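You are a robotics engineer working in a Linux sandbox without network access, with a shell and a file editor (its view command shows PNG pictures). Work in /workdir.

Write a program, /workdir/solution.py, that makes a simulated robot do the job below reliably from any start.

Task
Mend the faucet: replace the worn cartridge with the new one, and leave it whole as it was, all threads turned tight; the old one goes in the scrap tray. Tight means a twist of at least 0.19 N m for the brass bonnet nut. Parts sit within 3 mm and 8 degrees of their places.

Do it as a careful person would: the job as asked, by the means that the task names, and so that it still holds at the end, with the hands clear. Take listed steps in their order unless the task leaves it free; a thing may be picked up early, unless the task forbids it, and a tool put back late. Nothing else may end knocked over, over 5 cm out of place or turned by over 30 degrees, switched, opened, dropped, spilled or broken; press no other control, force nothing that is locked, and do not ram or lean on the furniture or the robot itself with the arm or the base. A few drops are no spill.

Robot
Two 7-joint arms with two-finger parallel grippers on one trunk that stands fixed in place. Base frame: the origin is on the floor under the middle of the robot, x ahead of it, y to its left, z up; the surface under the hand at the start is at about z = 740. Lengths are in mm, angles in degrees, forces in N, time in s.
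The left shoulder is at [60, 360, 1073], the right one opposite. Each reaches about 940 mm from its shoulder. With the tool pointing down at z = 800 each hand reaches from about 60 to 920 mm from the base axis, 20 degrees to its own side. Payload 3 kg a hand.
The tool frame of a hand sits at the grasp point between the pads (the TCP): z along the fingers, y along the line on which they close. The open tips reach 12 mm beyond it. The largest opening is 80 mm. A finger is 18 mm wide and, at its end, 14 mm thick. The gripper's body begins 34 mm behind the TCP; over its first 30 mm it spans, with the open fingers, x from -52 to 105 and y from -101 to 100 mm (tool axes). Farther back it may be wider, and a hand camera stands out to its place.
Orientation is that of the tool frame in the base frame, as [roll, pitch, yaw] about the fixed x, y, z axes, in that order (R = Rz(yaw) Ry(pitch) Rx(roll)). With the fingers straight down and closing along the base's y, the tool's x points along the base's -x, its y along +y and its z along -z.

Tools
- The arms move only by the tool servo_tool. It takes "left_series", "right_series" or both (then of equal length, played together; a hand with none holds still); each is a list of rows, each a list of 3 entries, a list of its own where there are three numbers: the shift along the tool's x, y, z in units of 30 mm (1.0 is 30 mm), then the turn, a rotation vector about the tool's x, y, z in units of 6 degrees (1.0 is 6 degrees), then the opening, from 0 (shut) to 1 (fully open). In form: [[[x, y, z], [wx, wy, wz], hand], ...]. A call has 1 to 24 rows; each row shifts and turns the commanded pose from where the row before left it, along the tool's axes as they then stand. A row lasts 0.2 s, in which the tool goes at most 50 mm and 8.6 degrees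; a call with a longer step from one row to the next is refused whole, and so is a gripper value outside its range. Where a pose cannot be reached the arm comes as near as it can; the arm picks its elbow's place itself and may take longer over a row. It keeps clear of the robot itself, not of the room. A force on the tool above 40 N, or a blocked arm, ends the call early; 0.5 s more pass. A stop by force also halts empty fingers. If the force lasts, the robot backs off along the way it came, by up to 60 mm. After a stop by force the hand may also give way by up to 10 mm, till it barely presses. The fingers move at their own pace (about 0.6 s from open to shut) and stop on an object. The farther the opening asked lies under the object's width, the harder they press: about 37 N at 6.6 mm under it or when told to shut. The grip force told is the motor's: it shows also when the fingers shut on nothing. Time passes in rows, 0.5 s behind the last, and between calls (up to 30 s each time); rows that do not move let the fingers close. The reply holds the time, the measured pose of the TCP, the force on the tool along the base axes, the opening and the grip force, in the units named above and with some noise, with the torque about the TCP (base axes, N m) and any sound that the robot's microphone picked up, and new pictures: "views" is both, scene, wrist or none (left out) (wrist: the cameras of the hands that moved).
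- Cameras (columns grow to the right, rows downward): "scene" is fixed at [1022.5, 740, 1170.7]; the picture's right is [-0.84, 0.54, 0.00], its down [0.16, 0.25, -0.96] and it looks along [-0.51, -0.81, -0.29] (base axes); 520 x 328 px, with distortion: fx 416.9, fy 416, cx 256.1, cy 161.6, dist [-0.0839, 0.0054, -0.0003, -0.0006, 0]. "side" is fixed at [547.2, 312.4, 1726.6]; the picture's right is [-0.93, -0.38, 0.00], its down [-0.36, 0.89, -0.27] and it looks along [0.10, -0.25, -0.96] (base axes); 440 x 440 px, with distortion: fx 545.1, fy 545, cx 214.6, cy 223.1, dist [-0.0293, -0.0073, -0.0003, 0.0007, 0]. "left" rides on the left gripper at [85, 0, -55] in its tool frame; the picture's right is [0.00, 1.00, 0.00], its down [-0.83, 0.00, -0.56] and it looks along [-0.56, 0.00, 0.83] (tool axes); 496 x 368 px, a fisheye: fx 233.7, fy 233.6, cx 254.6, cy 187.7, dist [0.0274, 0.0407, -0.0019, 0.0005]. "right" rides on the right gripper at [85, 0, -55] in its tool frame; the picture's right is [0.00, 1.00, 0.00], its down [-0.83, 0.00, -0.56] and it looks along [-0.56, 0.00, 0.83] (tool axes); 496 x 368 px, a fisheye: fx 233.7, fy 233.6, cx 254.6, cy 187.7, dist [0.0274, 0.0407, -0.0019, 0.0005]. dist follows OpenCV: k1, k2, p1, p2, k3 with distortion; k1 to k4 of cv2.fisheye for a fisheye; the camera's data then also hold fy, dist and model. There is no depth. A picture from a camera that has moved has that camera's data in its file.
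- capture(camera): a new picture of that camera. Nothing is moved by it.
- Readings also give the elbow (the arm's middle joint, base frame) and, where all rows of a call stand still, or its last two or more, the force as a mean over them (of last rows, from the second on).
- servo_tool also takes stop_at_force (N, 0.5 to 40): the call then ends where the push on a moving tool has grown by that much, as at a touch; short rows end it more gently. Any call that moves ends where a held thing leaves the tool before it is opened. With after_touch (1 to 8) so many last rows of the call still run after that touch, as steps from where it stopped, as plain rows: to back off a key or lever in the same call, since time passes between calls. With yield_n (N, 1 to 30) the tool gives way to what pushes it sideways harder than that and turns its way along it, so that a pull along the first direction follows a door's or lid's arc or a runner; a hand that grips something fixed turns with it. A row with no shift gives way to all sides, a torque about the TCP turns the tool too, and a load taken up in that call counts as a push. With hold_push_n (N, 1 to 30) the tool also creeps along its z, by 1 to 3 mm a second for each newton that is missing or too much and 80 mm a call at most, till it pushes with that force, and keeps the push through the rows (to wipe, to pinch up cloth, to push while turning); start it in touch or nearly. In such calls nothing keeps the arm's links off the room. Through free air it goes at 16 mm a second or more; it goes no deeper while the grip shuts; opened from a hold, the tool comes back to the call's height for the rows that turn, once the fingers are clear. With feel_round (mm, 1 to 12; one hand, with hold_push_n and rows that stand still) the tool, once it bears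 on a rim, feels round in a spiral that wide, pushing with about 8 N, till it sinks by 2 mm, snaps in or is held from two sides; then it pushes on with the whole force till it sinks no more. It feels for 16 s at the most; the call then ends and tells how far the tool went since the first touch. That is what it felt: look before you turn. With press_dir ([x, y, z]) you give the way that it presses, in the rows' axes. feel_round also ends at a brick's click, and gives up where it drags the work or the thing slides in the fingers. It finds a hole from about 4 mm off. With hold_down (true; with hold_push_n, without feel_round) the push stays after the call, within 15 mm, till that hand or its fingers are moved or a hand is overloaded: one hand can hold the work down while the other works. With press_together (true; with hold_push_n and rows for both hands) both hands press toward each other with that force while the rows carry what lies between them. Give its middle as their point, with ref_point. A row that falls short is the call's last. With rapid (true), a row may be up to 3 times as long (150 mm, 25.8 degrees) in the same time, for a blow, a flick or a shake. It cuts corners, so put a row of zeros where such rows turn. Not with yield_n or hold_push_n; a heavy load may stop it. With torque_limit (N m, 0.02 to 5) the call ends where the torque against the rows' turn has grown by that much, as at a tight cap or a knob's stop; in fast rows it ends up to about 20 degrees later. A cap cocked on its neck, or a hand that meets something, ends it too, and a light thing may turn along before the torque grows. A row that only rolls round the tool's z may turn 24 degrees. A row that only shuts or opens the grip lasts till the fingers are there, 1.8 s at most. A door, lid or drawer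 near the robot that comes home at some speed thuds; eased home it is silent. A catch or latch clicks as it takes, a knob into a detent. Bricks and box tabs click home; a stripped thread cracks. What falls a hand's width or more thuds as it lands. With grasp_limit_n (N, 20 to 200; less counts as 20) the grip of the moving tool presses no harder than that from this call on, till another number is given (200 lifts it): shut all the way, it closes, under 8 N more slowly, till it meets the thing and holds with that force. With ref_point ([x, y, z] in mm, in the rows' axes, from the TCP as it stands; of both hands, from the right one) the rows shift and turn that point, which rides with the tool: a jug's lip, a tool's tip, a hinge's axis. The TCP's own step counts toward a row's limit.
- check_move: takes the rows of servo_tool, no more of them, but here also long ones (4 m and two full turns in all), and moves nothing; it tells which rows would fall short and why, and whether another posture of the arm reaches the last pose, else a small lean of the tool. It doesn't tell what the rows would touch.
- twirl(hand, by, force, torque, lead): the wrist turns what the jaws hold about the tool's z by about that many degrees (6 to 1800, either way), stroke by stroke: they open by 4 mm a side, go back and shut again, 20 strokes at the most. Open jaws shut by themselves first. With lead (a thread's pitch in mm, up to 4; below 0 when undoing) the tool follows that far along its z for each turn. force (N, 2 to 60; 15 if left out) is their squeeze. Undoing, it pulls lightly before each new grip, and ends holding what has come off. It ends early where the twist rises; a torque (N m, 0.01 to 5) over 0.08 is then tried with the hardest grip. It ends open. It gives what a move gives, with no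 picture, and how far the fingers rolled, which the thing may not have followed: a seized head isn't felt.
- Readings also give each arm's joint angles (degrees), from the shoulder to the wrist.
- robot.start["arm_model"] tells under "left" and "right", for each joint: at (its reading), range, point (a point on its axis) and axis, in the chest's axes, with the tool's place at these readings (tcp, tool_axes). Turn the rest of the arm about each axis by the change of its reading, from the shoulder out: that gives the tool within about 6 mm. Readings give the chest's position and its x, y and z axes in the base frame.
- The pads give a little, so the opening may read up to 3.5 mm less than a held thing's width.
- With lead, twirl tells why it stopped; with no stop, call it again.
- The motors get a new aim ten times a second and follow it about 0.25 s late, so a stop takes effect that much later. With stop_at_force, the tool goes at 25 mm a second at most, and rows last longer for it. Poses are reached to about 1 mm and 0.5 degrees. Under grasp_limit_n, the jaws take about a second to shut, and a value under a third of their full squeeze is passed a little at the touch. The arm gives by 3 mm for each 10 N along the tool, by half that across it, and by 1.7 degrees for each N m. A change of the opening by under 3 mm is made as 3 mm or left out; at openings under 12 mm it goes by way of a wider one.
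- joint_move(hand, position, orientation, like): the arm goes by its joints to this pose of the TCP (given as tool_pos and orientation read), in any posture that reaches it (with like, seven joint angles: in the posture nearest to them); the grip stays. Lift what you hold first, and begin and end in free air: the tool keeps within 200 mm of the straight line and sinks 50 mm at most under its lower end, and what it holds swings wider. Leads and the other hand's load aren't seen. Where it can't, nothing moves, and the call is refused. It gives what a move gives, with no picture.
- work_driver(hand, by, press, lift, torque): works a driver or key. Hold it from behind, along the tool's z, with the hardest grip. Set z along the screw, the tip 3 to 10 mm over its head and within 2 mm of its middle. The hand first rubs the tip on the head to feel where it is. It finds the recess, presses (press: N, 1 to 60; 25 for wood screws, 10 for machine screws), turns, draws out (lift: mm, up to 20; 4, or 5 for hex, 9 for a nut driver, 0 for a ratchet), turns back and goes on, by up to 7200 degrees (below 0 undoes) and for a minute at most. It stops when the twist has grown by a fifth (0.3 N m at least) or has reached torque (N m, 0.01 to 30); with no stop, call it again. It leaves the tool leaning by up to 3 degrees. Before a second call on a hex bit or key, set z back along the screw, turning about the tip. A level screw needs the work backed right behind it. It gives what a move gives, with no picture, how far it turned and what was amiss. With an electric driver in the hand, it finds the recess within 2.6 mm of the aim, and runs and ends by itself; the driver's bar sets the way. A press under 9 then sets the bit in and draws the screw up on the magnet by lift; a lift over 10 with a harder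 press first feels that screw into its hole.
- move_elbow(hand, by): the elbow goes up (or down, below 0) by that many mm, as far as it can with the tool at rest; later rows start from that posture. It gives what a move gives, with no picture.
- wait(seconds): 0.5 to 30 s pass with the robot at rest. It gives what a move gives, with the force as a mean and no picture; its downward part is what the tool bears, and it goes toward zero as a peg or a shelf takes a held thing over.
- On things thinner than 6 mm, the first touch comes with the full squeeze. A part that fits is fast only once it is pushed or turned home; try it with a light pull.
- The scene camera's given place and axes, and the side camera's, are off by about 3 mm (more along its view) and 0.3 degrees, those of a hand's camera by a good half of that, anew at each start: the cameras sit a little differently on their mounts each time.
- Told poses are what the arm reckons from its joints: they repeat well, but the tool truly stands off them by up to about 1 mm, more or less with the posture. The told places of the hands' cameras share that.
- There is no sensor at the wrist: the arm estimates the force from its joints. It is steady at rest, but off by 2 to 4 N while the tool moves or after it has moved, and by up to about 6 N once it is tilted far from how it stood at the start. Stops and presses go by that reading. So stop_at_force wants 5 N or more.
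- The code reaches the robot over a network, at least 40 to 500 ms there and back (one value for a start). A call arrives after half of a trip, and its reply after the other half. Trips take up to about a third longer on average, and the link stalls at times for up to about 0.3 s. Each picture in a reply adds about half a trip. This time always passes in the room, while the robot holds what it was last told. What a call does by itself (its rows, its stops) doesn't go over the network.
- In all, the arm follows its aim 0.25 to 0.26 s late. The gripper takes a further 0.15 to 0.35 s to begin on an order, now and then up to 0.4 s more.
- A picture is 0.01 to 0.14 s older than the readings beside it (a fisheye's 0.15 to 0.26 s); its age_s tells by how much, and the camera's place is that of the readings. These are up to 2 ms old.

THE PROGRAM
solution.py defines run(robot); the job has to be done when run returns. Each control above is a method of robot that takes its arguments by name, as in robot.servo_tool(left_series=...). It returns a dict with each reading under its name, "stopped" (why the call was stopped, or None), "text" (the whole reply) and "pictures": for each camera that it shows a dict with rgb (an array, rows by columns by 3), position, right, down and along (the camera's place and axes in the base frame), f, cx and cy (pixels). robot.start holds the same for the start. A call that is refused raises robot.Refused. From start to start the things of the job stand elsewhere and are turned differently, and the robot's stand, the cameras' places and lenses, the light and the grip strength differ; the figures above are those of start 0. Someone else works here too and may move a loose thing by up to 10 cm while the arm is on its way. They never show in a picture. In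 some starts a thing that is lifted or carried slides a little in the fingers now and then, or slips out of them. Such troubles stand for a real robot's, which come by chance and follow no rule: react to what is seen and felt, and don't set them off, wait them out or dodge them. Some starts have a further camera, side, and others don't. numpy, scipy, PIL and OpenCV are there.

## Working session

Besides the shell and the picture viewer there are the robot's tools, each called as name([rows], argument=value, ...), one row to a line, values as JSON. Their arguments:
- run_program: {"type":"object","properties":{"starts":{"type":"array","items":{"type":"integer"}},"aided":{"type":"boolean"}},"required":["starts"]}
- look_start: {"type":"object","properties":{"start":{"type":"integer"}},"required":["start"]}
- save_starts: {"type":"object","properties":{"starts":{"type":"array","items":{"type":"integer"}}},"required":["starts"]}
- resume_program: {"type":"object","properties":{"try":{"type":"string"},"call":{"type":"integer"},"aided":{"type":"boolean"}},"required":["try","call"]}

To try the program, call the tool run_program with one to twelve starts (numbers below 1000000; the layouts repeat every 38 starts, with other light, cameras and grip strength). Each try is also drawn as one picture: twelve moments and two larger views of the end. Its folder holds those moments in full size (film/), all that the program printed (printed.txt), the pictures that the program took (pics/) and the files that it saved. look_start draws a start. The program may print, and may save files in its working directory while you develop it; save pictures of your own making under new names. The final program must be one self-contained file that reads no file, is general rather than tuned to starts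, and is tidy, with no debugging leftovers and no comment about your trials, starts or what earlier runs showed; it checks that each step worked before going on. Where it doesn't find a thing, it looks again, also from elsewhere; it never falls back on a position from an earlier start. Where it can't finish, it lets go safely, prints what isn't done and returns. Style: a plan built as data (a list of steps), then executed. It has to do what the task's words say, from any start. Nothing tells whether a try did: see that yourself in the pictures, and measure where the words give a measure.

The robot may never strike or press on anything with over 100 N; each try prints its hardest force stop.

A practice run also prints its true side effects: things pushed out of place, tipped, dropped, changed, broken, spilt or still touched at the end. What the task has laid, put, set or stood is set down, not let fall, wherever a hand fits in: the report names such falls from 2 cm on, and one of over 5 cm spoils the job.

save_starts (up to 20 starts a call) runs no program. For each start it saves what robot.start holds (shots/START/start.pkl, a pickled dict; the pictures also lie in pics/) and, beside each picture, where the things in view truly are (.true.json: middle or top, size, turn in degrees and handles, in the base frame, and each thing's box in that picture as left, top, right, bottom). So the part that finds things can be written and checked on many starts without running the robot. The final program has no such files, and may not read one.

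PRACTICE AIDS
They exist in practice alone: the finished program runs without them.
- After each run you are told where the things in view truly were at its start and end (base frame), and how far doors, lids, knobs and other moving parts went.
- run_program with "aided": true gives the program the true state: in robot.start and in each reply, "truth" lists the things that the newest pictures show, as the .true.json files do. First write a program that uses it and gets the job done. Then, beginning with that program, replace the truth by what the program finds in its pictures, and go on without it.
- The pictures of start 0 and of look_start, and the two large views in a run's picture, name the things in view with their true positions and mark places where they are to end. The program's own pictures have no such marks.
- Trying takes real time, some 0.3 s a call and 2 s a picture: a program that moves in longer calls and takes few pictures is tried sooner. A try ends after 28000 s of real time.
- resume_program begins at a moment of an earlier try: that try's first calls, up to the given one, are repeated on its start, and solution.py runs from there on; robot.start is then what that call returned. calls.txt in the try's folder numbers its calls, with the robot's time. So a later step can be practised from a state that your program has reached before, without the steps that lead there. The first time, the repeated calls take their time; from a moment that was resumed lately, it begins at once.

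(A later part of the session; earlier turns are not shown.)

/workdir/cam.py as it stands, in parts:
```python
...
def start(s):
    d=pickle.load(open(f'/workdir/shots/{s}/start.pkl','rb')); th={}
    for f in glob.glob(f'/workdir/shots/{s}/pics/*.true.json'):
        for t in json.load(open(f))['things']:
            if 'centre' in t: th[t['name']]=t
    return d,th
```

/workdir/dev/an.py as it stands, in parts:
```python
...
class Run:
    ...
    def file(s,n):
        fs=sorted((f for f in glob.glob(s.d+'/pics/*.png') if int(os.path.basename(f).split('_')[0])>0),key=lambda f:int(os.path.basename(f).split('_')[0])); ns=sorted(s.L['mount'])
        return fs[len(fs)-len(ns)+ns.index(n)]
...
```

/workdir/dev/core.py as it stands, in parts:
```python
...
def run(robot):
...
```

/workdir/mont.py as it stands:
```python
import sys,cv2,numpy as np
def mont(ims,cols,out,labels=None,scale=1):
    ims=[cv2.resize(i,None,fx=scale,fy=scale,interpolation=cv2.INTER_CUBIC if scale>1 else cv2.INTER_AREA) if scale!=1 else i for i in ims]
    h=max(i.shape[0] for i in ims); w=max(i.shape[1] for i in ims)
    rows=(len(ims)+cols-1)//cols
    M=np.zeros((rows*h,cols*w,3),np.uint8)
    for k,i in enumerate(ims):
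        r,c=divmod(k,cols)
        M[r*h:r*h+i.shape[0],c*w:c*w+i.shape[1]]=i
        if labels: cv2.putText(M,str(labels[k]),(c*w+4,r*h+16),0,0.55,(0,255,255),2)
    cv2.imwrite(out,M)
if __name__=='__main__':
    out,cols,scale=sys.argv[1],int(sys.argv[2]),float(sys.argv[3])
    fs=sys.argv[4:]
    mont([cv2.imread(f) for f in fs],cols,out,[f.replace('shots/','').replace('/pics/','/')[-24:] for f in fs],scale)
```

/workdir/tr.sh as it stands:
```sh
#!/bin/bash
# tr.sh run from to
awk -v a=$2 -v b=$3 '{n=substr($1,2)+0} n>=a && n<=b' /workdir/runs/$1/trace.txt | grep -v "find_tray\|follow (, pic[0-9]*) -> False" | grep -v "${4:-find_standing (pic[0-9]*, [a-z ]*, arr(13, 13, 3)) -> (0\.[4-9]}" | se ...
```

run_program(starts=[180,181,182,183,184,185,186,187,188,189,190,191])

```text
start 180: the program ran to its end; ended at 737 s after 399 calls; force stops 0; side effects: none; picture: runs/091_start180/film.png
truly, at the start (base frame, mm): new cartridge middle [553.0, -105.0, 777.0], turned 48.0 degrees; faucet lever middle [714.0, -35.0, 879.0], turned -135.0 degrees; chrome dome middle [689.0, -60.0, 834.0], turned -135.0 degrees; scrap tray top [786.0, 134.0, 744.0], turned -154.0 degrees; scrap tray middle [786.0, 134.0, 752.0], turned -154.0 degrees
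truly, at the end (base frame, mm): new cartridge middle [691.0, -62.0, 839.0], turned -135.0 degrees; faucet lever middle [715.0, -35.0, 879.0], turned -135.0 degrees; chrome dome middle [689.0, -60.0, 834.0], turned -135.0 degrees; worn cartridge middle [786.0, 131.0, 781.0], turned -150.0 degrees; scrap tray top [786.0, 134.0, 744.0], turned -154.0 degrees; scrap tray middle [786.0, 134.0, 752.0], turned -154.0 degrees; faucet leaflet middle [982.0, -228.0, 873.0], turned -136.0 degrees; blue liner tile middle [911.0, 155.0, 748.0], turned -45.0 degrees; blue liner tile middle [816.0, 250.0, 748.0], turned -45.0 degrees
The faucet is mended.

start 181: the program ran to its end; ended at 732 s after 352 calls; force stops 0; side effects: none; picture: runs/091_start181/film.png
truly, at the start (base frame, mm): new cartridge middle [551.0, 30.0, 777.0], turned 151.0 degrees; faucet lever middle [679.0, -70.0, 879.0], turned -135.0 degrees; chrome dome middle [654.0, -95.0, 834.0], turned -135.0 degrees; scrap tray top [695.0, 69.0, 744.0], turned -163.0 degrees; scrap tray middle [695.0, 69.0, 752.0], turned -163.0 degrees; blue liner tile middle [781.0, 215.0, 748.0], turned -45.0 degrees
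truly, at the end (base frame, mm): new cartridge middle [656.0, -97.0, 839.0], turned -135.0 degrees; faucet lever middle [680.0, -70.0, 879.0], turned -135.0 degrees; chrome dome middle [654.0, -95.0, 834.0], turned -134.0 degrees; worn cartridge middle [694.0, 67.0, 781.0], turned 180.0 degrees; scrap tray top [695.0, 69.0, 744.0], turned -163.0 degrees; scrap tray middle [695.0, 69.0, 752.0], turned -163.0 degrees; faucet leaflet middle [903.0, -206.0, 873.0], turned -150.0 degrees; blue liner tile middle [876.0, 119.0, 748.0], turned -45.0 degrees
While trying to take off the lever: the arm was stopped (stopped in row 9 (right hand): the held thing left the tool; the commanded pose is now the measured one).
While trying to take off the dome: the arm was stopped (stopped in row 10 (right hand): the held thing left the tool; the commanded pose is now the measured one).
The faucet is mended.

start 182: the program ran to its end; ended at 577 s after 317 calls; force stops 0; side effects: none; picture: runs/091_start182/film.png
truly, at the start (base frame, mm): new cartridge middle [547.0, -119.0, 777.0], turned 130.0 degrees; faucet lever middle [644.0, -35.0, 879.0], turned -135.0 degrees; chrome dome middle [619.0, -60.0, 834.0], turned -135.0 degrees; scrap tray top [656.0, 81.0, 744.0], turned -110.0 degrees; faucet leaflet middle [805.0, -169.0, 873.0], turned -132.0 degrees; scrap tray middle [656.0, 81.0, 752.0], turned -110.0 degrees; blue liner tile middle [745.0, 250.0, 748.0], turned -45.0 degrees; green tile middle [764.0, 320.0, 745.0], turned -135.0 degrees; patterned tile middle [820.0, 264.0, 745.0], turned 45.0 degrees; blue liner tile middle [841.0, 155.0, 748.0], turned -45.0 degrees; green tile middle [820.0, 376.0, 745.0], turned -135.0 degrees
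truly, at the end (base frame, mm): new cartridge middle [620.0, -61.0, 839.0], turned -136.0 degrees; faucet lever middle [644.0, -35.0, 879.0], turned -136.0 degrees; chrome dome middle [619.0, -60.0, 834.0], turned -129.0 degrees; worn cartridge middle [656.0, 78.0, 781.0], turned 180.0 degrees; scrap tray top [656.0, 81.0, 744.0], turned -110.0 degrees; faucet leaflet middle [805.0, -169.0, 873.0], turned -132.0 degrees; scrap tray middle [656.0, 81.0, 752.0], turned -110.0 degrees; blue liner tile middle [841.0, 155.0, 748.0], turned -45.0 degrees
The faucet is mended.

start 183: the program ran to its end; ended at 296 s after 140 calls; force stops 0; side effects: none; picture: runs/091_start183/film.png
truly, at the start (base frame, mm): new cartridge middle [683.0, 71.0, 777.0], turned 124.0 degrees; faucet lever middle [679.0, -70.0, 879.0], turned -135.0 degrees; chrome dome middle [654.0, -95.0, 834.0], turned -135.0 degrees; scrap tray top [798.0, 58.0, 744.0], turned -146.0 degrees; blue liner tile middle [781.0, 215.0, 748.0], turned -45.0 degrees; green tile middle [800.0, 285.0, 745.0], turned -135.0 degrees; patterned tile middle [856.0, 229.0, 745.0], turned 45.0 degrees; green tile middle [856.0, 341.0, 745.0], turned -135.0 degrees; scrap tray middle [798.0, 58.0, 752.0], turned -146.0 degrees
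truly, at the end (base frame, mm): new cartridge middle [683.0, 71.0, 777.0], turned 124.0 degrees; limit ring middle [654.0, -95.0, 845.0], turned -135.0 degrees; faucet lever middle [523.0, -118.0, 753.0], turned -107.0 degrees; brass bonnet nut middle [536.0, -79.0, 773.0], turned 8.0 degrees; chrome dome middle [594.0, -12.0, 764.0], turned -105.0 degrees; worn cartridge middle [655.0, -97.0, 839.0], turned -135.0 degrees; scrap tray top [798.0, 58.0, 744.0], turned -146.0 degrees; scrap tray middle [798.0, 58.0, 752.0], turned -146.0 degrees
While trying to unscrew the nut: something is in the way of the hand.
While trying to unscrew the nut: something is in the way of the hand.
While trying to unscrew the nut: something is in the way of the hand.
While trying to unscrew the nut: something is in the way of the hand.
While trying to unscrew the nut: something is in the way of the hand.
While trying to unscrew the nut: something is in the way of the hand.
While trying to unscrew the nut: something is in the way of the hand.
While letting go: something is in the way of the hand.
Not done: unscrew the nut; take off the ring; put the worn cartridge in the tray; push in the new cartridge; put the ring back; put the nut back; tighten the nut; push the dome back on; push the lever back on; take the hand away.

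start 184: the program did not end by itself; ended at 67 s after 36 calls; force stops 0; side effects: mixer lever is still touched; picture: runs/091_start184/film.png
truly, at the start (base frame, mm): new cartridge middle [567.0, -198.0, 777.0], turned -175.0 degrees; faucet lever middle [679.0, -70.0, 879.0], turned -135.0 degrees; chrome dome middle [654.0, -95.0, 834.0], turned -135.0 degrees; scrap tray top [638.0, 77.0, 744.0], turned -153.0 degrees; scrap tray middle [638.0, 77.0, 752.0], turned -153.0 degrees; blue liner tile middle [781.0, 215.0, 748.0], turned -45.0 degrees; green tile middle [800.0, 285.0, 745.0], turned -135.0 degrees; patterned tile middle [856.0, 229.0, 745.0], turned 45.0 degrees; blue liner tile middle [876.0, 119.0, 748.0], turned -45.0 degrees
truly, at the end (base frame, mm): new cartridge middle [567.0, -198.0, 777.0], turned -175.0 degrees; faucet lever middle [544.0, -38.0, 799.0], turned -165.0 degrees; chrome dome middle [654.0, -95.0, 834.0], turned -135.0 degrees; worn cartridge middle [655.0, -97.0, 839.0], turned -135.0 degrees; scrap tray top [638.0, 77.0, 744.0], turned -153.0 degrees; scrap tray middle [638.0, 77.0, 752.0], turned -153.0 degrees; blue liner tile middle [781.0, 215.0, 748.0], turned -45.0 degrees; blue liner tile middle [876.0, 119.0, 748.0], turned -45.0 degrees; faucet leaflet middle [908.0, -211.0, 873.0], turned -136.0 degrees; green tile middle [800.0, 285.0, 745.0], turned -135.0 degrees; patterned tile middle [856.0, 229.0, 745.0], turned 45.0 degrees

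start 185: the program ran to its end; ended at 863 s after 428 calls; force stops 0; side effects: none; picture: runs/091_start185/film.png
truly, at the start (base frame, mm): new cartridge middle [663.0, 117.0, 777.0], turned -134.0 degrees; faucet lever middle [644.0, -35.0, 879.0], turned -135.0 degrees; chrome dome middle [619.0, -60.0, 834.0], turned -135.0 degrees; scrap tray top [525.0, 69.0, 744.0], turned -130.0 degrees; scrap tray middle [525.0, 69.0, 752.0], turned -130.0 degrees; blue liner tile middle [745.0, 250.0, 748.0], turned -45.0 degrees; green tile middle [764.0, 320.0, 745.0], turned -135.0 degrees
truly, at the end (base frame, mm): new cartridge middle [620.0, -61.0, 839.0], turned -135.0 degrees; faucet lever middle [644.0, -34.0, 879.0], turned -135.0 degrees; chrome dome middle [619.0, -60.0, 834.0], turned -135.0 degrees; worn cartridge middle [528.0, 68.0, 781.0], turned -100.0 degrees; scrap tray top [525.0, 69.0, 744.0], turned -130.0 degrees; scrap tray middle [525.0, 69.0, 752.0], turned -130.0 degrees; faucet leaflet middle [915.0, -224.0, 873.0], turned -137.0 degrees; blue liner tile middle [841.0, 155.0, 748.0], turned -45.0 degrees
While trying to take off the lever: the arm was stopped (stopped in row 4 (right hand): the held thing left the tool; the commanded pose is now the measured one).
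While trying to push the dome back on: the dome did not come between the jaws.
While trying to push the lever back on: the arm was stopped (stopped in row 7 (right hand): the held thing left the tool; the commanded pose is now the measured one).
The faucet is mended.

start 186: the program ran to its end; ended at 637 s after 325 calls; force stops 0; side effects: none; picture: runs/091_start186/film.png
truly, at the start (base frame, mm): new cartridge middle [531.0, -91.0, 777.0], turned 21.0 degrees; faucet lever middle [714.0, -106.0, 879.0], turned -135.0 degrees; chrome dome middle [689.0, -131.0, 834.0], turned -135.0 degrees; scrap tray top [688.0, 74.0, 744.0], turned -142.0 degrees; scrap tray middle [688.0, 74.0, 752.0], turned -142.0 degrees; blue liner tile middle [816.0, 180.0, 748.0], turned -45.0 degrees; green tile middle [835.0, 250.0, 745.0], turned -135.0 degrees; patterned tile middle [891.0, 194.0, 745.0], turned 45.0 degrees
truly, at the end (base frame, mm): new cartridge middle [691.0, -132.0, 839.0], turned -135.0 degrees; faucet lever middle [715.0, -105.0, 879.0], turned -135.0 degrees; chrome dome middle [689.0, -131.0, 834.0], turned -135.0 degrees; worn cartridge middle [690.0, 75.0, 781.0], turned -100.0 degrees; scrap tray top [688.0, 74.0, 744.0], turned -142.0 degrees; faucet leaflet middle [924.0, -241.0, 873.0], turned -121.0 degrees; scrap tray middle [688.0, 74.0, 752.0], turned -142.0 degrees; blue liner tile middle [911.0, 84.0, 748.0], turned -45.0 degrees
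While trying to unscrew the nut: the arm was stopped (stopped in row 24 (right hand): the held thing left the tool; the commanded pose is now the measured one).
The faucet is mended.

start 187: the program ran to its end; ended at 712 s after 369 calls; force stops 0; side effects: none; picture: runs/091_start187/film.png
truly, at the start (base frame, mm): new cartridge middle [589.0, -109.0, 777.0], turned 14.0 degrees; faucet lever middle [714.0, -106.0, 879.0], turned -135.0 degrees; chrome dome middle [689.0, -131.0, 834.0], turned -135.0 degrees; scrap tray top [702.0, 52.0, 744.0], turned -159.0 degrees; scrap tray middle [702.0, 52.0, 752.0], turned -159.0 degrees; blue liner tile middle [816.0, 180.0, 748.0], turned -45.0 degrees; green tile middle [835.0, 250.0, 745.0], turned -135.0 degrees
truly, at the end (base frame, mm): new cartridge middle [691.0, -132.0, 839.0], turned -135.0 degrees; faucet lever middle [715.0, -105.0, 879.0], turned -135.0 degrees; chrome dome middle [689.0, -131.0, 834.0], turned 76.0 degrees; worn cartridge middle [704.0, 50.0, 781.0], turned -120.0 degrees; scrap tray top [702.0, 52.0, 744.0], turned -159.0 degrees; scrap tray middle [702.0, 52.0, 752.0], turned -159.0 degrees; faucet leaflet middle [956.0, -273.0, 873.0], turned -125.0 degrees; blue liner tile middle [911.0, 84.0, 748.0], turned -45.0 degrees
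While trying to push in the new cartridge: the arm was stopped (stopped in row 4 (right hand): the held thing left the tool; the commanded pose is now the measured one).
While trying to push the dome back on: the arm was stopped (stopped in row 8 (right hand): the held thing left the tool; the commanded pose is now the measured one).
The faucet is mended.

start 188: the program ran to its end; ended at 703 s after 341 calls; force stops 0; side effects: none; picture: runs/091_start188/film.png
truly, at the start (base frame, mm): new cartridge middle [611.0, -190.0, 777.0], turned 151.0 degrees; faucet lever middle [679.0, -70.0, 879.0], turned -135.0 degrees; chrome dome middle [654.0, -95.0, 834.0], turned -135.0 degrees; scrap tray top [573.0, 11.0, 744.0], turned 163.0 degrees; scrap tray middle [573.0, 11.0, 752.0], turned 163.0 degrees; blue liner tile middle [781.0, 215.0, 748.0], turned -45.0 degrees
truly, at the end (base frame, mm): new cartridge middle [656.0, -97.0, 839.0], turned -135.0 degrees; faucet lever middle [679.0, -70.0, 879.0], turned -135.0 degrees; chrome dome middle [654.0, -95.0, 834.0], turned -135.0 degrees; worn cartridge middle [576.0, 10.0, 781.0], turned -100.0 degrees; scrap tray top [573.0, 11.0, 744.0], turned 163.0 degrees; scrap tray middle [573.0, 11.0, 752.0], turned 163.0 degrees; faucet leaflet middle [907.0, -200.0, 873.0], turned -151.0 degrees; blue liner tile middle [876.0, 119.0, 748.0], turned -45.0 degrees
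The faucet is mended.

start 189: the program ran to its end; ended at 562 s after 322 calls; force stops 0; side effects: none; picture: runs/091_start189/film.png
truly, at the start (base frame, mm): new cartridge middle [537.0, -32.0, 777.0], turned -64.0 degrees; faucet lever middle [644.0, -35.0, 879.0], turned -135.0 degrees; chrome dome middle [619.0, -60.0, 834.0], turned -135.0 degrees; scrap tray top [615.0, 92.0, 744.0], turned -165.0 degrees; scrap tray middle [615.0, 92.0, 752.0], turned -165.0 degrees; blue liner tile middle [745.0, 250.0, 748.0], turned -45.0 degrees; green tile middle [764.0, 320.0, 745.0], turned -135.0 degrees; blue liner tile middle [841.0, 155.0, 748.0], turned -45.0 degrees; patterned tile middle [820.0, 264.0, 745.0], turned 45.0 degrees; long white tile middle [894.0, 190.0, 745.0], turned -45.0 degrees
truly, at the end (base frame, mm): new cartridge middle [620.0, -61.0, 839.0], turned -134.0 degrees; faucet lever middle [644.0, -35.0, 879.0], turned -134.0 degrees; chrome dome middle [619.0, -60.0, 834.0], turned -134.0 degrees; worn cartridge middle [618.0, 91.0, 781.0], turned -100.0 degrees; scrap tray top [615.0, 92.0, 744.0], turned -165.0 degrees; scrap tray middle [615.0, 92.0, 752.0], turned -165.0 degrees; faucet leaflet middle [945.0, -178.0, 873.0], turned -131.0 degrees; blue liner tile middle [841.0, 155.0, 748.0], turned -45.0 degrees
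The faucet is mended.

start 190: the program ran to its end; ended at 730 s after 358 calls; force stops 0; side effects: none; picture: runs/091_start190/film.png
truly, at the start (base frame, mm): new cartridge middle [454.0, -26.0, 777.0], turned 97.0 degrees; faucet lever middle [644.0, -35.0, 879.0], turned -135.0 degrees; chrome dome middle [619.0, -60.0, 834.0], turned -135.0 degrees; scrap tray top [601.0, 104.0, 744.0], turned -153.0 degrees; scrap tray middle [601.0, 104.0, 752.0], turned -153.0 degrees; blue liner tile middle [745.0, 250.0, 748.0], turned -45.0 degrees; green tile middle [764.0, 320.0, 745.0], turned -135.0 degrees
truly, at the end (base frame, mm): new cartridge middle [621.0, -61.0, 839.0], turned -135.0 degrees; faucet lever middle [644.0, -35.0, 879.0], turned -135.0 degrees; chrome dome middle [619.0, -60.0, 834.0], turned -135.0 degrees; worn cartridge middle [604.0, 104.0, 781.0], turned -100.0 degrees; scrap tray top [601.0, 104.0, 744.0], turned -153.0 degrees; faucet leaflet middle [849.0, -96.0, 873.0], turned -134.0 degrees; scrap tray middle [601.0, 104.0, 752.0], turned -153.0 degrees; blue liner tile middle [841.0, 155.0, 748.0], turned -45.0 degrees
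While trying to take off the dome: the arm was stopped (stopped in row 5 (right hand): the held thing left the tool; the commanded pose is now the measured one).
While trying to push the lever back on: the arm was stopped (stopped in row 8 (right hand): the held thing left the tool; the commanded pose is now the measured one).
The faucet is mended.

start 191: the program ran to its end; ended at 748 s after 394 calls; force stops 0; side effects: none; picture: runs/091_start191/film.png
truly, at the start (base frame, mm): new cartridge middle [675.0, -82.0, 777.0], turned 163.0 degrees; faucet lever middle [780.0, -70.0, 879.0], turned -90.0 degrees; chrome dome middle [780.0, -105.0, 834.0], turned -90.0 degrees; scrap tray top [734.0, 60.0, 744.0], turned -58.0 degrees; blue liner tile middle [650.0, 204.0, 748.0], turned 0.0 degrees; green tile middle [614.0, 267.0, 745.0], turned -90.0 degrees; patterned tile middle [693.0, 267.0, 745.0], turned 90.0 degrees; green tile middle [614.0, 346.0, 745.0], turned -90.0 degrees; blue liner tile middle [785.0, 204.0, 748.0], turned 0.0 degrees; patterned tile middle [693.0, 346.0, 745.0], turned -90.0 degrees; scrap tray middle [734.0, 60.0, 752.0], turned -58.0 degrees; long white tile middle [798.0, 267.0, 745.0], turned 0.0 degrees; long white tile middle [798.0, 346.0, 745.0], turned 0.0 degrees
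truly, at the end (base frame, mm): new cartridge middle [782.0, -105.0, 839.0], turned -90.0 degrees; faucet lever middle [780.0, -70.0, 879.0], turned -90.0 degrees; chrome dome middle [780.0, -105.0, 834.0], turned -89.0 degrees; worn cartridge middle [729.0, 55.0, 781.0], turned -140.0 degrees; scrap tray top [734.0, 60.0, 744.0], turned -58.0 degrees; scrap tray middle [734.0, 60.0, 752.0], turned -58.0 degrees; faucet leaflet middle [1082.0, -47.0, 873.0], turned -104.0 degrees; blue liner tile middle [785.0, 204.0, 748.0], turned 0.0 degrees
While trying to push the dome back on: the dome did not come between the jaws.
While trying to push the lever back on: the arm was stopped (stopped in row 6 (right hand): the held thing left the tool; the commanded pose is now the measured one).
The faucet is mended.
```

```bash
cd /workdir; ls runs/091_start184; cat runs/091_start184/printed.txt | tail -30; tail -8 runs/091_start184/calls.txt | cut -c1-300; echo; sed -n 28,140p runs/091_start183/calls.txt | cut -c1-170
```

```text
calls.txt
film
film.png
pics
printed.txt
solution.py
29 51.8 s servo_tool
30 52.8 s servo_tool
31 53.7 s servo_tool
32 55.4 s servo_tool
33 58.0 s servo_tool
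34 64.2 s servo_tool
35 66.6 s servo_tool
36 66.7 s capture

28 60.8 s move_elbow
29 62.5 s servo_tool
30 63.9 s servo_tool
31 65.0 s servo_tool
32 67.0 s servo_tool
33 70.0 s servo_tool
34 76.7 s servo_tool
35 80.6 s servo_tool
36 81.0 s capture
37 85.0 s servo_tool
38 85.4 s capture
39 89.5 s servo_tool
40 91.6 s servo_tool
41 93.2 s servo_tool
42 94.8 s servo_tool
43 95.3 s capture
44 97.3 s servo_tool
45 99.2 s servo_tool
46 100.7 s move_elbow
47 101.8 s servo_tool
48 103.5 s servo_tool
49 104.7 s servo_tool
50 106.7 s servo_tool
51 109.6 s servo_tool
52 116.2 s servo_tool
53 118.3 s servo_tool
54 118.7 s capture
55 124.6 s servo_tool
56 126.7 s servo_tool
57 128.2 s servo_tool
58 129.8 s servo_tool
59 130.2 s capture
60 132.2 s servo_tool
61 134.1 s servo_tool
62 135.3 s move_elbow
63 137.9 s servo_tool
64 139.6 s servo_tool
65 140.7 s servo_tool
66 143.0 s servo_tool
67 144.1 s servo_tool
68 148.3 s servo_tool
69 150.0 s servo_tool
70 151.1 s servo_tool
71 152.7 s servo_tool
72 156.0 s servo_tool
73 157.1 s servo_tool
74 159.2 s servo_tool
75 160.5 s servo_tool
76 164.6 s servo_tool
77 166.3 s servo_tool
78 167.4 s servo_tool
79 169.0 s servo_tool
80 172.3 s servo_tool
81 173.4 s servo_tool
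82 175.5 s servo_tool
83 176.6 s servo_tool
84 180.7 s servo_tool
85 182.5 s servo_tool
86 183.6 s servo_tool
87 185.1 s servo_tool
88 188.5 s servo_tool
89 189.7 s servo_tool
90 191.8 s servo_tool
91 192.9 s servo_tool
92 197.0 s servo_tool
93 198.8 s servo_tool
94 199.9 s servo_tool
95 201.4 s servo_tool
96 204.9 s servo_tool
97 206.0 s servo_tool
98 208.0 s servo_tool
99 209.2 s servo_tool
100 213.3 s servo_tool
101 215.0 s servo_tool
102 221.6 s servo_tool
103 224.1 s servo_tool
104 224.5 s capture
105 228.7 s servo_tool
106 230.2 s servo_tool
107 232.4 s servo_tool
108 232.8 s capture
109 236.5 s servo_tool
110 237.9 s servo_tool
111 240.1 s servo_tool
112 240.6 s capture
113 244.1 s servo_tool
114 245.6 s servo_tool
115 248.0 s servo_tool
116 248.4 s capture
117 252.0 s servo_tool
118 253.5 s servo_tool
119 255.7 s servo_tool
120 256.1 s capture
121 259.2 s servo_tool
122 260.7 s servo_tool
123 262.8 s servo_tool
124 263.3 s capture
125 266.7 s servo_tool
126 268.2 s servo_tool
127 270.4 s servo_tool
128 270.8 s capture
129 274.3 s servo_tool
130 275.8 s servo_tool
131 278.0 s servo_tool
132 278.4 s capture
133 283.1 s servo_tool
134 283.5 s capture
135 288.0 s servo_tool
136 289.5 s servo_tool
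137 291.0 s servo_tool
138 292.5 s servo_tool
139 294.4 s servo_tool
140 296.1 s servo_tool
```

View /workdir/runs/091_start183/film.png

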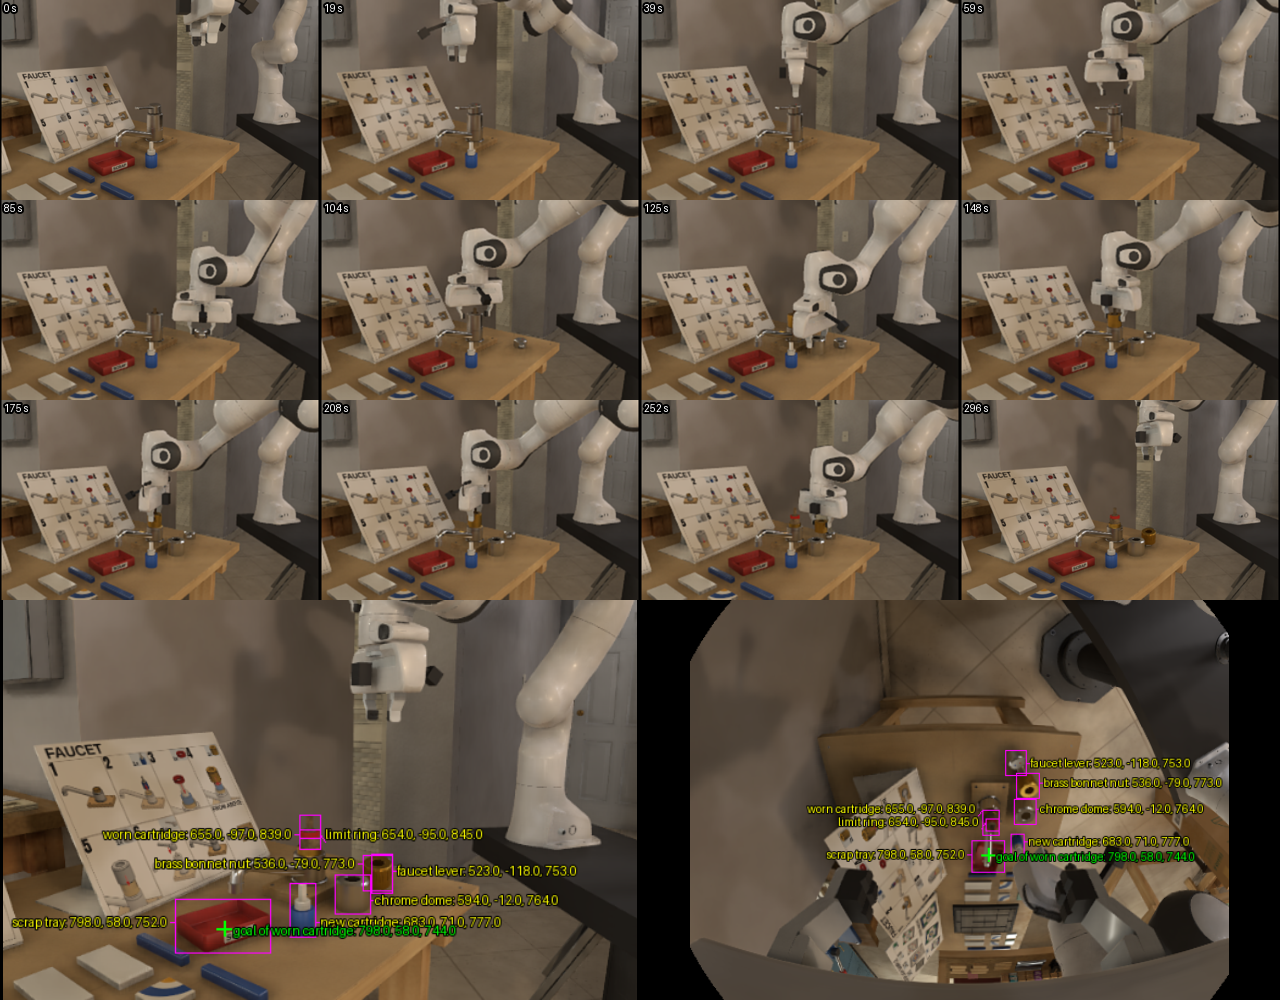

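```bash
cd /workdir && ls -la runs/091_start184 runs/091_start184/pics | head -50; cat dev/stub_full.py; cp dev/stub_full.py solution.py; free -m; dmesg 2>/dev/null | tail -5
```

```text
runs/091_start184:
total 1432
drwxr-xr-x   4 agent agent    4096 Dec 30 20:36 .
drwxr-xr-x 322 agent agent   12288 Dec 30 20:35 ..
-rw-r--r--   1 agent agent     709 Jan  1  1970 calls.txt
drwxr-xr-x   2 agent agent    4096 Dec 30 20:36 film
-rw-r--r--   1 agent agent 1343892 Jan  1  1970 film.png
drwxr-xr-x   2 agent agent    4096 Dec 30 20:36 pics
-rw-r--r--   1 agent agent       0 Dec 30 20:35 printed.txt
-rw-r--r--   1 agent agent   89876 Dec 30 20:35 solution.py

runs/091_start184/pics:
total 3736
drwxr-xr-x 2 agent agent   4096 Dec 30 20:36 .
drwxr-xr-x 4 agent agent   4096 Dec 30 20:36 ..
-rw-r--r-- 1 agent agent    267 Jan  1  1970 000_left.json
-rw-r--r-- 1 agent agent 274099 Jan  1  1970 000_left.png
-rw-r--r-- 1 agent agent    271 Jan  1  1970 000_right.json
-rw-r--r-- 1 agent agent 226945 Jan  1  1970 000_right.png
-rw-r--r-- 1 agent agent    276 Jan  1  1970 000_scene.json
-rw-r--r-- 1 agent agent 274892 Jan  1  1970 000_scene.png
-rw-r--r-- 1 agent agent    274 Jan  1  1970 000_side.json
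-rw-r--r-- 1 agent agent 316250 Jan  1  1970 000_side.png
-rw-r--r-- 1 agent agent    271 Jan  1  1970 006_left.json
-rw-r--r-- 1 agent agent 273166 Jan  1  1970 006_left.png
-rw-r--r-- 1 agent agent    272 Jan  1  1970 008_left.json
-rw-r--r-- 1 agent agent 270469 Jan  1  1970 008_left.png
-rw-r--r-- 1 agent agent    273 Jan  1  1970 011_left.json
-rw-r--r-- 1 agent agent 271297 Jan  1  1970 011_left.png
-rw-r--r-- 1 agent agent    277 Jan  1  1970 018_right.json
-rw-r--r-- 1 agent agent 234868 Jan  1  1970 018_right.png
-rw-r--r-- 1 agent agent    276 Jan  1  1970 020_right.json
-rw-r--r-- 1 agent agent 231565 Jan  1  1970 020_right.png
-rw-r--r-- 1 agent agent    275 Jan  1  1970 022_right.json
-rw-r--r-- 1 agent agent 223201 Jan  1  1970 022_right.png
-rw-r--r-- 1 agent agent    273 Jan  1  1970 025_right.json
-rw-r--r-- 1 agent agent 238930 Jan  1  1970 025_right.png
-rw-r--r-- 1 agent agent    272 Jan  1  1970 027_right.json
-rw-r--r-- 1 agent agent 229196 Jan  1  1970 027_right.png
-rw-r--r-- 1 agent agent    271 Jan  1  1970 030_right.json
-rw-r--r-- 1 agent agent 239149 Jan  1  1970 030_right.png
-rw-r--r-- 1 agent agent    271 Jan  1  1970 032_right.json
-rw-r--r-- 1 agent agent 215753 Jan  1  1970 032_right.png
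-rw-r--r-- 1 agent agent    271 Jan  1  1970 045_right.json
-rw-r--r-- 1 agent agent 203157 Jan  1  1970 045_right.png
import sys; sys.path.insert(0,'/workdir/dev')
import wrap as W
def run(robot): W.run(robot)
               total        used        free      shared  buff/cache   available
Mem:            3984         340        3627          13         241        3644
Swap:              0           0           0
```

run_program(starts=[183,184])

```text
start 183: the program ran to its end; ended at 730 s after 340 calls; force stops 0; side effects: none; picture: runs/092_start183/film.png
truly, at the start (base frame, mm): new cartridge middle [683.0, 71.0, 777.0], turned 124.0 degrees; faucet lever middle [679.0, -70.0, 879.0], turned -135.0 degrees; chrome dome middle [654.0, -95.0, 834.0], turned -135.0 degrees; scrap tray top [798.0, 58.0, 744.0], turned -146.0 degrees; blue liner tile middle [781.0, 215.0, 748.0], turned -45.0 degrees; green tile middle [800.0, 285.0, 745.0], turned -135.0 degrees; patterned tile middle [856.0, 229.0, 745.0], turned 45.0 degrees; green tile middle [856.0, 341.0, 745.0], turned -135.0 degrees; scrap tray middle [798.0, 58.0, 752.0], turned -146.0 degrees
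truly, at the end (base frame, mm): new cartridge middle [656.0, -97.0, 839.0], turned -135.0 degrees; faucet lever middle [679.0, -71.0, 879.0], turned -135.0 degrees; chrome dome middle [654.0, -95.0, 834.0], turned -135.0 degrees; worn cartridge middle [807.0, 60.0, 781.0], turned -170.0 degrees; scrap tray top [798.0, 58.0, 744.0], turned -146.0 degrees; faucet leaflet middle [917.0, -196.0, 873.0], turned -127.0 degrees; scrap tray middle [798.0, 58.0, 752.0], turned -146.0 degrees; blue liner tile middle [876.0, 120.0, 748.0], turned -45.0 degrees
[340] The faucet is mended.

start 184: the program ran to its end; ended at 592 s after 317 calls; force stops 1, the hardest at 40 N; side effects: none; picture: runs/092_start184/film.png
truly, at the start (base frame, mm): new cartridge middle [567.0, -198.0, 777.0], turned -175.0 degrees; faucet lever middle [679.0, -70.0, 879.0], turned -135.0 degrees; chrome dome middle [654.0, -95.0, 834.0], turned -135.0 degrees; scrap tray top [638.0, 77.0, 744.0], turned -153.0 degrees; scrap tray middle [638.0, 77.0, 752.0], turned -153.0 degrees; blue liner tile middle [781.0, 215.0, 748.0], turned -45.0 degrees; green tile middle [800.0, 285.0, 745.0], turned -135.0 degrees; patterned tile middle [856.0, 229.0, 745.0], turned 45.0 degrees; blue liner tile middle [876.0, 119.0, 748.0], turned -45.0 degrees
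truly, at the end (base frame, mm): new cartridge middle [656.0, -96.0, 839.0], turned -135.0 degrees; faucet lever middle [679.0, -70.0, 879.0], turned -135.0 degrees; chrome dome middle [654.0, -95.0, 834.0], turned -135.0 degrees; worn cartridge middle [641.0, 76.0, 781.0], turned -100.0 degrees; scrap tray top [638.0, 77.0, 744.0], turned -153.0 degrees; scrap tray middle [638.0, 77.0, 752.0], turned -153.0 degrees; faucet leaflet middle [908.0, -211.0, 873.0], turned -136.0 degrees; blue liner tile middle [876.0, 119.0, 748.0], turned -45.0 degrees
[317] The faucet is mended.
```

```bash
cd /workdir && ls runs/091_start183/pics | grep png | tr '\n' ' '; echo; ./tr.sh 092_start183 26 110 | grep -v " mv" | cut -c1-200; cat dev/an.py
```

```text
000_left.png 000_right.png 000_scene.png 000_side.png 006_right.png 009_right.png 012_right.png 019_left.png 021_left.png 024_left.png 026_left.png 029_left.png 031_left.png 034_left.png 047_left.png 050_left.png 056_left.png 071_left.png 077_left.png 132_left.png 136_left.png 141_left.png 145_left.png 150_left.png 154_left.png 159_left.png 163_left.png 166_left.png 
[26] measure_faucet ((pic14, pic16, pic18, pic20, pic22, pic24, pic26), ([653.5 -94.5   0. ], 45.00)) -> (([653.43 -95.2    0.  ], 44.93), [-0.82 -0.08 -1.55  0.2   0.   -0.01]) 0.7s
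[26] find_leaflet ((pic5, pic7, pic9, pic14, pic16, pic18, pic20, pic22, pic24, pic26), [653.43 -95.2    0.  ]) -> ([ 845.5  -191.33  810.41], [-0.69  0.53  0.5 ]) 0.9s
[26] find_standing (pic14, new cartridge) -> (0.72, [683.28  72.45 740.  ])
[26] find_standing (pic16, new cartridge) -> (0.68, [683.95  72.96 740.  ])
[26] find_standing (pic18, new cartridge) -> (0.69, [683.76  72.72 740.  ])
[26] find_standing (pic20, new cartridge) -> (0.69, [683.93  72.97 740.  ])
[26] find_standing (pic22, new cartridge) -> (0.00, None)
[26] find_standing (pic24, new cartridge) -> (0.69, [683.43  72.51 740.  ])
[26] find_standing (pic26, new cartridge) -> (0.22, [790.77 207.44 740.  ])
[26] STEP take off the lever
[26] > take (, lever)
[28]    move_elbow [313.2, 229.0, 1232.0] [20.3, 47.3, 25.6, 71.8, -20.6, 65.6, -35.3]
[31] > grip (, lever)
[33] > set_down (, )
[33] best_pose (, lever, 28) -> ([497.43 -59.2  761.  ], -105.07, 0.00)
[36] find_held (pic36, Hold(lever,[ -0.  -0. -21.],p0.0,y180.0), [497.3 -58.3 796.3]) -> (0.56, [ -1.01   0.07 -20.98], -4.16) 1.3s
[36] peak_yaw (arr(360,)) -> 75.04
[36] Hold(lever,[ -1.01   0.07 -20.98],p-4.2,y180.1)
[36] best_pose (, lever, 28) -> ([497.1  -60.15 760.98], -105.07, -4.16)
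[38] find_held (pic38, Hold(lever,[ -1.01   0.07 -20.98],p-4.2,y180.1), [497.3 -62.8 796.3]) -> (0.54, [ -1.03   0.05 -20.94], -4.21) 1.3s
[38] peak_yaw (arr(360,)) -> 75.03
[38] Hold(lever,[ -1.03   0.05 -20.94],p-4.2,y180.1)
[40] > release (, [497.15 -59.43 740.  ])
[43] find_standing (pic43, lever) -> (0.54, [496.73 -59.64 740.  ])
[43] STEP take off the dome
[43] > take (, dome)
[46]    move_elbow [294.0, 205.0, 1240.0] [30.5, 44.8, 10.1, 72.3, -7.7, 63.7, -41.3]
[49] > grip (, dome)
[51] > set_down (, )
[51] best_pose (, dome, 28) -> ([593.43 -11.2  778.  ], -45.07, 0.00)
[54] find_held (pic54, Hold(dome,[ -0.  -0. -38.],p0.0,y120.0), [593.7 -11.  833.7]) -> (0.57, [ -0.19   0.08 -37.37], -0.89) 1.9s
[54] Hold(dome,[ -0.19   0.08 -37.37],p-0.9,y120.0)
[56] > release (, [593.74 -11.42 740.  ])
[59] find_standing (pic59, dome) -> (0.62, [593.27 -11.06 740.  ])
[59] STEP unscrew the nut
[59] > take (, nut)
[62]    move_elbow [296.0, 206.1, 1239.0] [29.8, 45.1, 11.3, 72.0, -9.2, 64.0, -40.3]
[65] > grip (, nut)
[70] > release ()
[73] > grip (, nut)
[78] > release ()
[81] > grip (, nut)
[86] > release ()
[89] > grip (, nut)
[94] > release ()
[97] > grip (, nut)
[101] > set_down (, )
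[101] best_pose (, nut, 28) -> ([ 545.43 -155.2   772.  ], 42.51, 0.00)
[104] find_held (pic104, Hold(nut,[ -0.  -0. -32.],p0.0,y1252.4), [ 545.  -156.   812.6]) -> (0.73, [ -0.14   0.11 -32.77], -0.86) 1.3s
[104] Hold(nut,[ -0.14   0.11 -32.77],p-0.9,y1252.4)
[106] > release (, [ 546.23 -155.22  740.  ])
[109] find_standing (pic109, nut) -> (0.69, [ 545.18 -155.43  740.  ])
[109] STEP take off the ring
[109] > take (, ring)
import sys,pickle,glob,os,cv2,numpy as np
sys.path.insert(0,'/workdir'); sys.path.insert(0,'/workdir/dev')
import core
from core import *
from mont import mont
np.set_printoptions(precision=2,suppress=True,linewidth=200)
NAMES={'lever':'faucet lever','dome':'chrome dome','nut':'brass bonnet nut','ring':'limit ring','new cartridge':'new cartridge','worn cartridge':'worn cartridge'}
PARTS={p.name:p for p in (LEVER,DOME,NUT,RING,NEW,WORN)}
class OldPart:
    def __new__(cls,*a): return PARTS[a[0]]
class OldHold:
    def __new__(cls,*a): return Hold(*(list(a)+[0]*9)[:len(Hold._fields)])
class U(pickle.Unpickler):
    def find_class(s,m,n): return {'Part':OldPart,'Hold':OldHold}.get(n) or super().find_class(m,n)
class Run:
    def __init__(s,d):
        s.d=d if os.path.isdir(d) else glob.glob(f'/workdir/runs/{d}')[0]; s.L=U(open(s.d+'/log.pkl','rb')).load(); s.name=os.path.basename(s.d); s.start=int(s.name.split('start')[1])
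    def pic(s,n,final=True):
        side,mount,tool=s.L['mount'][n]; data=dict(s.L['calls'][n-1][2]['pictures'][side]); data['rgb']=cv2.imread(s.file(n))[:,:,::-1].copy()
        if final and side==s.L.get('side'): mount=s.L['mount'][max(s.L['mount'])][1]
        p=Picture(data,s.grey(side),mount); p.tool=tool; p.n=n; return p
    def grey(s,side):
        if not hasattr(s,'g'): s.g={}
        if side not in s.g: s.g[side]=np.concatenate([cv2.imread(s.file(k))[-12:-4:2,100:400:4,::-1] for k in [k for k in sorted(s.L['mount']) if s.L['mount'][k][0]==side][:10]])
        return s.g[side]
    def file(s,n):
        fs=sorted((f for f in glob.glob(s.d+'/pics/*.png') if int(os.path.basename(f).split('_')[0])>0),key=lambda f:int(os.path.basename(f).split('_')[0])); ns=sorted(s.L['mount'])
        return fs[len(fs)-len(ns)+ns.index(n)]
    def truth(s,n,name):
        for t in s.L['calls'][n-1][2].get('truth') or []:
            if t['name']==NAMES.get(name,name) and 'centre' in t: return t
    def trace(s,name): return [(n,a,r) for n,k,a,r in s.L['trace'] if k==name]
def runs(*pats): return [Run(d) for p in pats for d in sorted(glob.glob(f'/workdir/runs/{p}_start*'),key=lambda d:int(d.split('start')[-1])) if os.path.exists(d+'/log.pkl')]
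def crop(p,pts,size=300,col=None,margin=1.3):
    uv=p.project(pts); lo=uv.min(0); hi=uv.max(0); cc=(lo+hi)/2; z=size/(hi-lo).max()/margin
    im=cv2.warpAffine(p.rgb[:,:,::-1],np.float32([[z,0,size/2-z*cc[0]],[0,z,size/2-z*cc[1]]]),(size,size),flags=cv2.INTER_CUBIC); im=np.clip(im*1.3,0,255).astype(np.uint8)
    for i,q in enumerate((uv-cc)*z+size/2): cv2.circle(im,tuple(np.round(q).astype(int)),1,(0,255,0) if col is None else col[i],-1)
    return im
def held_points(p,part,off,pitch):
    tcp,axes=p.tool; A=axes*[-1,1,-1]@upright_axes(0.,-pitch); foot=tcp+A@off
    return foot,A,foot+outline(part)[0]@(A*[-1,-1,1]).T
```

```bash
cd /workdir && cat > dev/replay.py <<'E'
"""Replays a traced run offline: checks that the core makes the same calls, and measures its memory."""
import sys,resource,tracemalloc,functools,time
sys.path.insert(0,'/workdir/dev'); sys.path.insert(0,'/workdir')
import numpy as np, cv2, an, core
class Differs(BaseException): pass
class Robot:
    class Refused(Exception): pass
    def __init__(s,run): s.R=run; s.start=run.L['start']; s.n=0
    def __getattr__(s,name):
        def call(**k):
            nm,kk,rep=s.R.L['calls'][s.n]; s.n+=1
            flat=lambda v:np.hstack([np.hstack(r) for r in v]) if isinstance(v,list) and v and isinstance(v[0],list) else v
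            same=nm==name and k.keys()==kk.keys() and all(k[a]==kk[a] if isinstance(k[a],str) else np.shape(flat(k[a]))==np.shape(flat(kk[a])) and np.allclose(flat(k[a]),flat(kk[a]),atol=0.02) for a in k)
            if not same: raise Differs(f'call {s.n}: {name} vs {nm}')
            if 'refused' in rep: raise s.Refused(rep['refused'])
            rep=dict(rep)
            if name=='capture': rep['pictures']={k['camera']:dict(rep['pictures'][k['camera']],rgb=cv2.imread(s.R.file(s.n))[:,:,::-1].copy())}
            return rep
        return call
PEAK={}
def watch(owner,name):
    f=getattr(owner,name)
    @functools.wraps(f)
    def g(*a,**k):
        if watch.depth: return f(*a,**k)
        watch.depth=1; base=tracemalloc.get_traced_memory()[0]; tracemalloc.reset_peak(); t=time.process_time()
        try: return f(*a,**k)
        finally:
            watch.depth=0; p=PEAK.setdefault(name,[0,0,0]); p[0]=max(p[0],(tracemalloc.get_traced_memory()[1]-base)/1e6); p[1]=max(p[1],base/1e6); p[2]+=time.process_time()-t
    setattr(owner,name,g)
watch.depth=0
if __name__=='__main__':
    R=an.Run(sys.argv[1]); robot=Robot(R); print('rss at start',resource.getrusage(0).ru_maxrss//1024)
    if 'mem' in sys.argv:
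        tracemalloc.start()
        for n in ('find_standing','find_held','find_tray','find_faucet','measure_faucet','find_leaflet','find_lying','find_free_bench','rough_tray','rib_scores','dot_scores'): watch(core,n)
        for n in ('lying_grasp','lowest_way','grasp_pose','parking_pose','tipping_pose','tray_pose'): watch(core.Bench,n)
    try: core.run(robot)
    except Differs as e: print('DIFFERS',e)
    print('calls',robot.n,'of',len(R.L['calls']),'max rss MB',resource.getrusage(0).ru_maxrss//1024,'cpu',round(time.process_time()))
    for n,p in PEAK.items(): print(f'  {n:16} peak {p[0]:6.0f} MB  on top of {p[1]:5.0f}  {p[2]:5.1f} s')
E
timeout 550 python3 dev/replay.py 092_start183 mem
```

```text
rss at start 100
The faucet is mended.
calls 340 of 340 max rss MB 868 cpu 41
  rough_tray       peak     11 MB  on top of    23    0.0 s
  find_faucet      peak     33 MB  on top of    43    1.1 s
  find_tray        peak     16 MB  on top of    66    4.2 s
  measure_faucet   peak      5 MB  on top of    89    1.3 s
  find_free_bench  peak     10 MB  on top of    89    0.1 s
  find_leaflet     peak     50 MB  on top of    92    0.9 s
  find_standing    peak     70 MB  on top of    93    8.7 s
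  parking_pose     peak     54 MB  on top of    40    3.4 s
  lowest_way       peak     47 MB  on top of    52    2.6 s
  find_held        peak    650 MB  on top of    58   15.0 s
  dot_scores       peak      5 MB  on top of    58    0.0 s
  tray_pose        peak     43 MB  on top of    39    0.2 s
  rib_scores       peak      1 MB  on top of    65    0.0 s
  grasp_pose       peak      9 MB  on top of    51    0.2 s
```

```bash
cd /workdir && python3 - <<'E'
import cv2,numpy as np
ims=[cv2.imread(f'runs/091_start183/pics/{n}_left.png') for n in ('056','077','132','136')]
ims=[cv2.putText(np.clip(i*1.3,0,255).astype(np.uint8),n,(5,20),0,0.6,(0,255,0),2) for i,n in zip(ims,('056','077','132','136'))]
cv2.imwrite('view/f183.png',np.vstack([np.hstack(ims[:2]),np.hstack(ims[2:])]))
E
```

```text
(no output)
```

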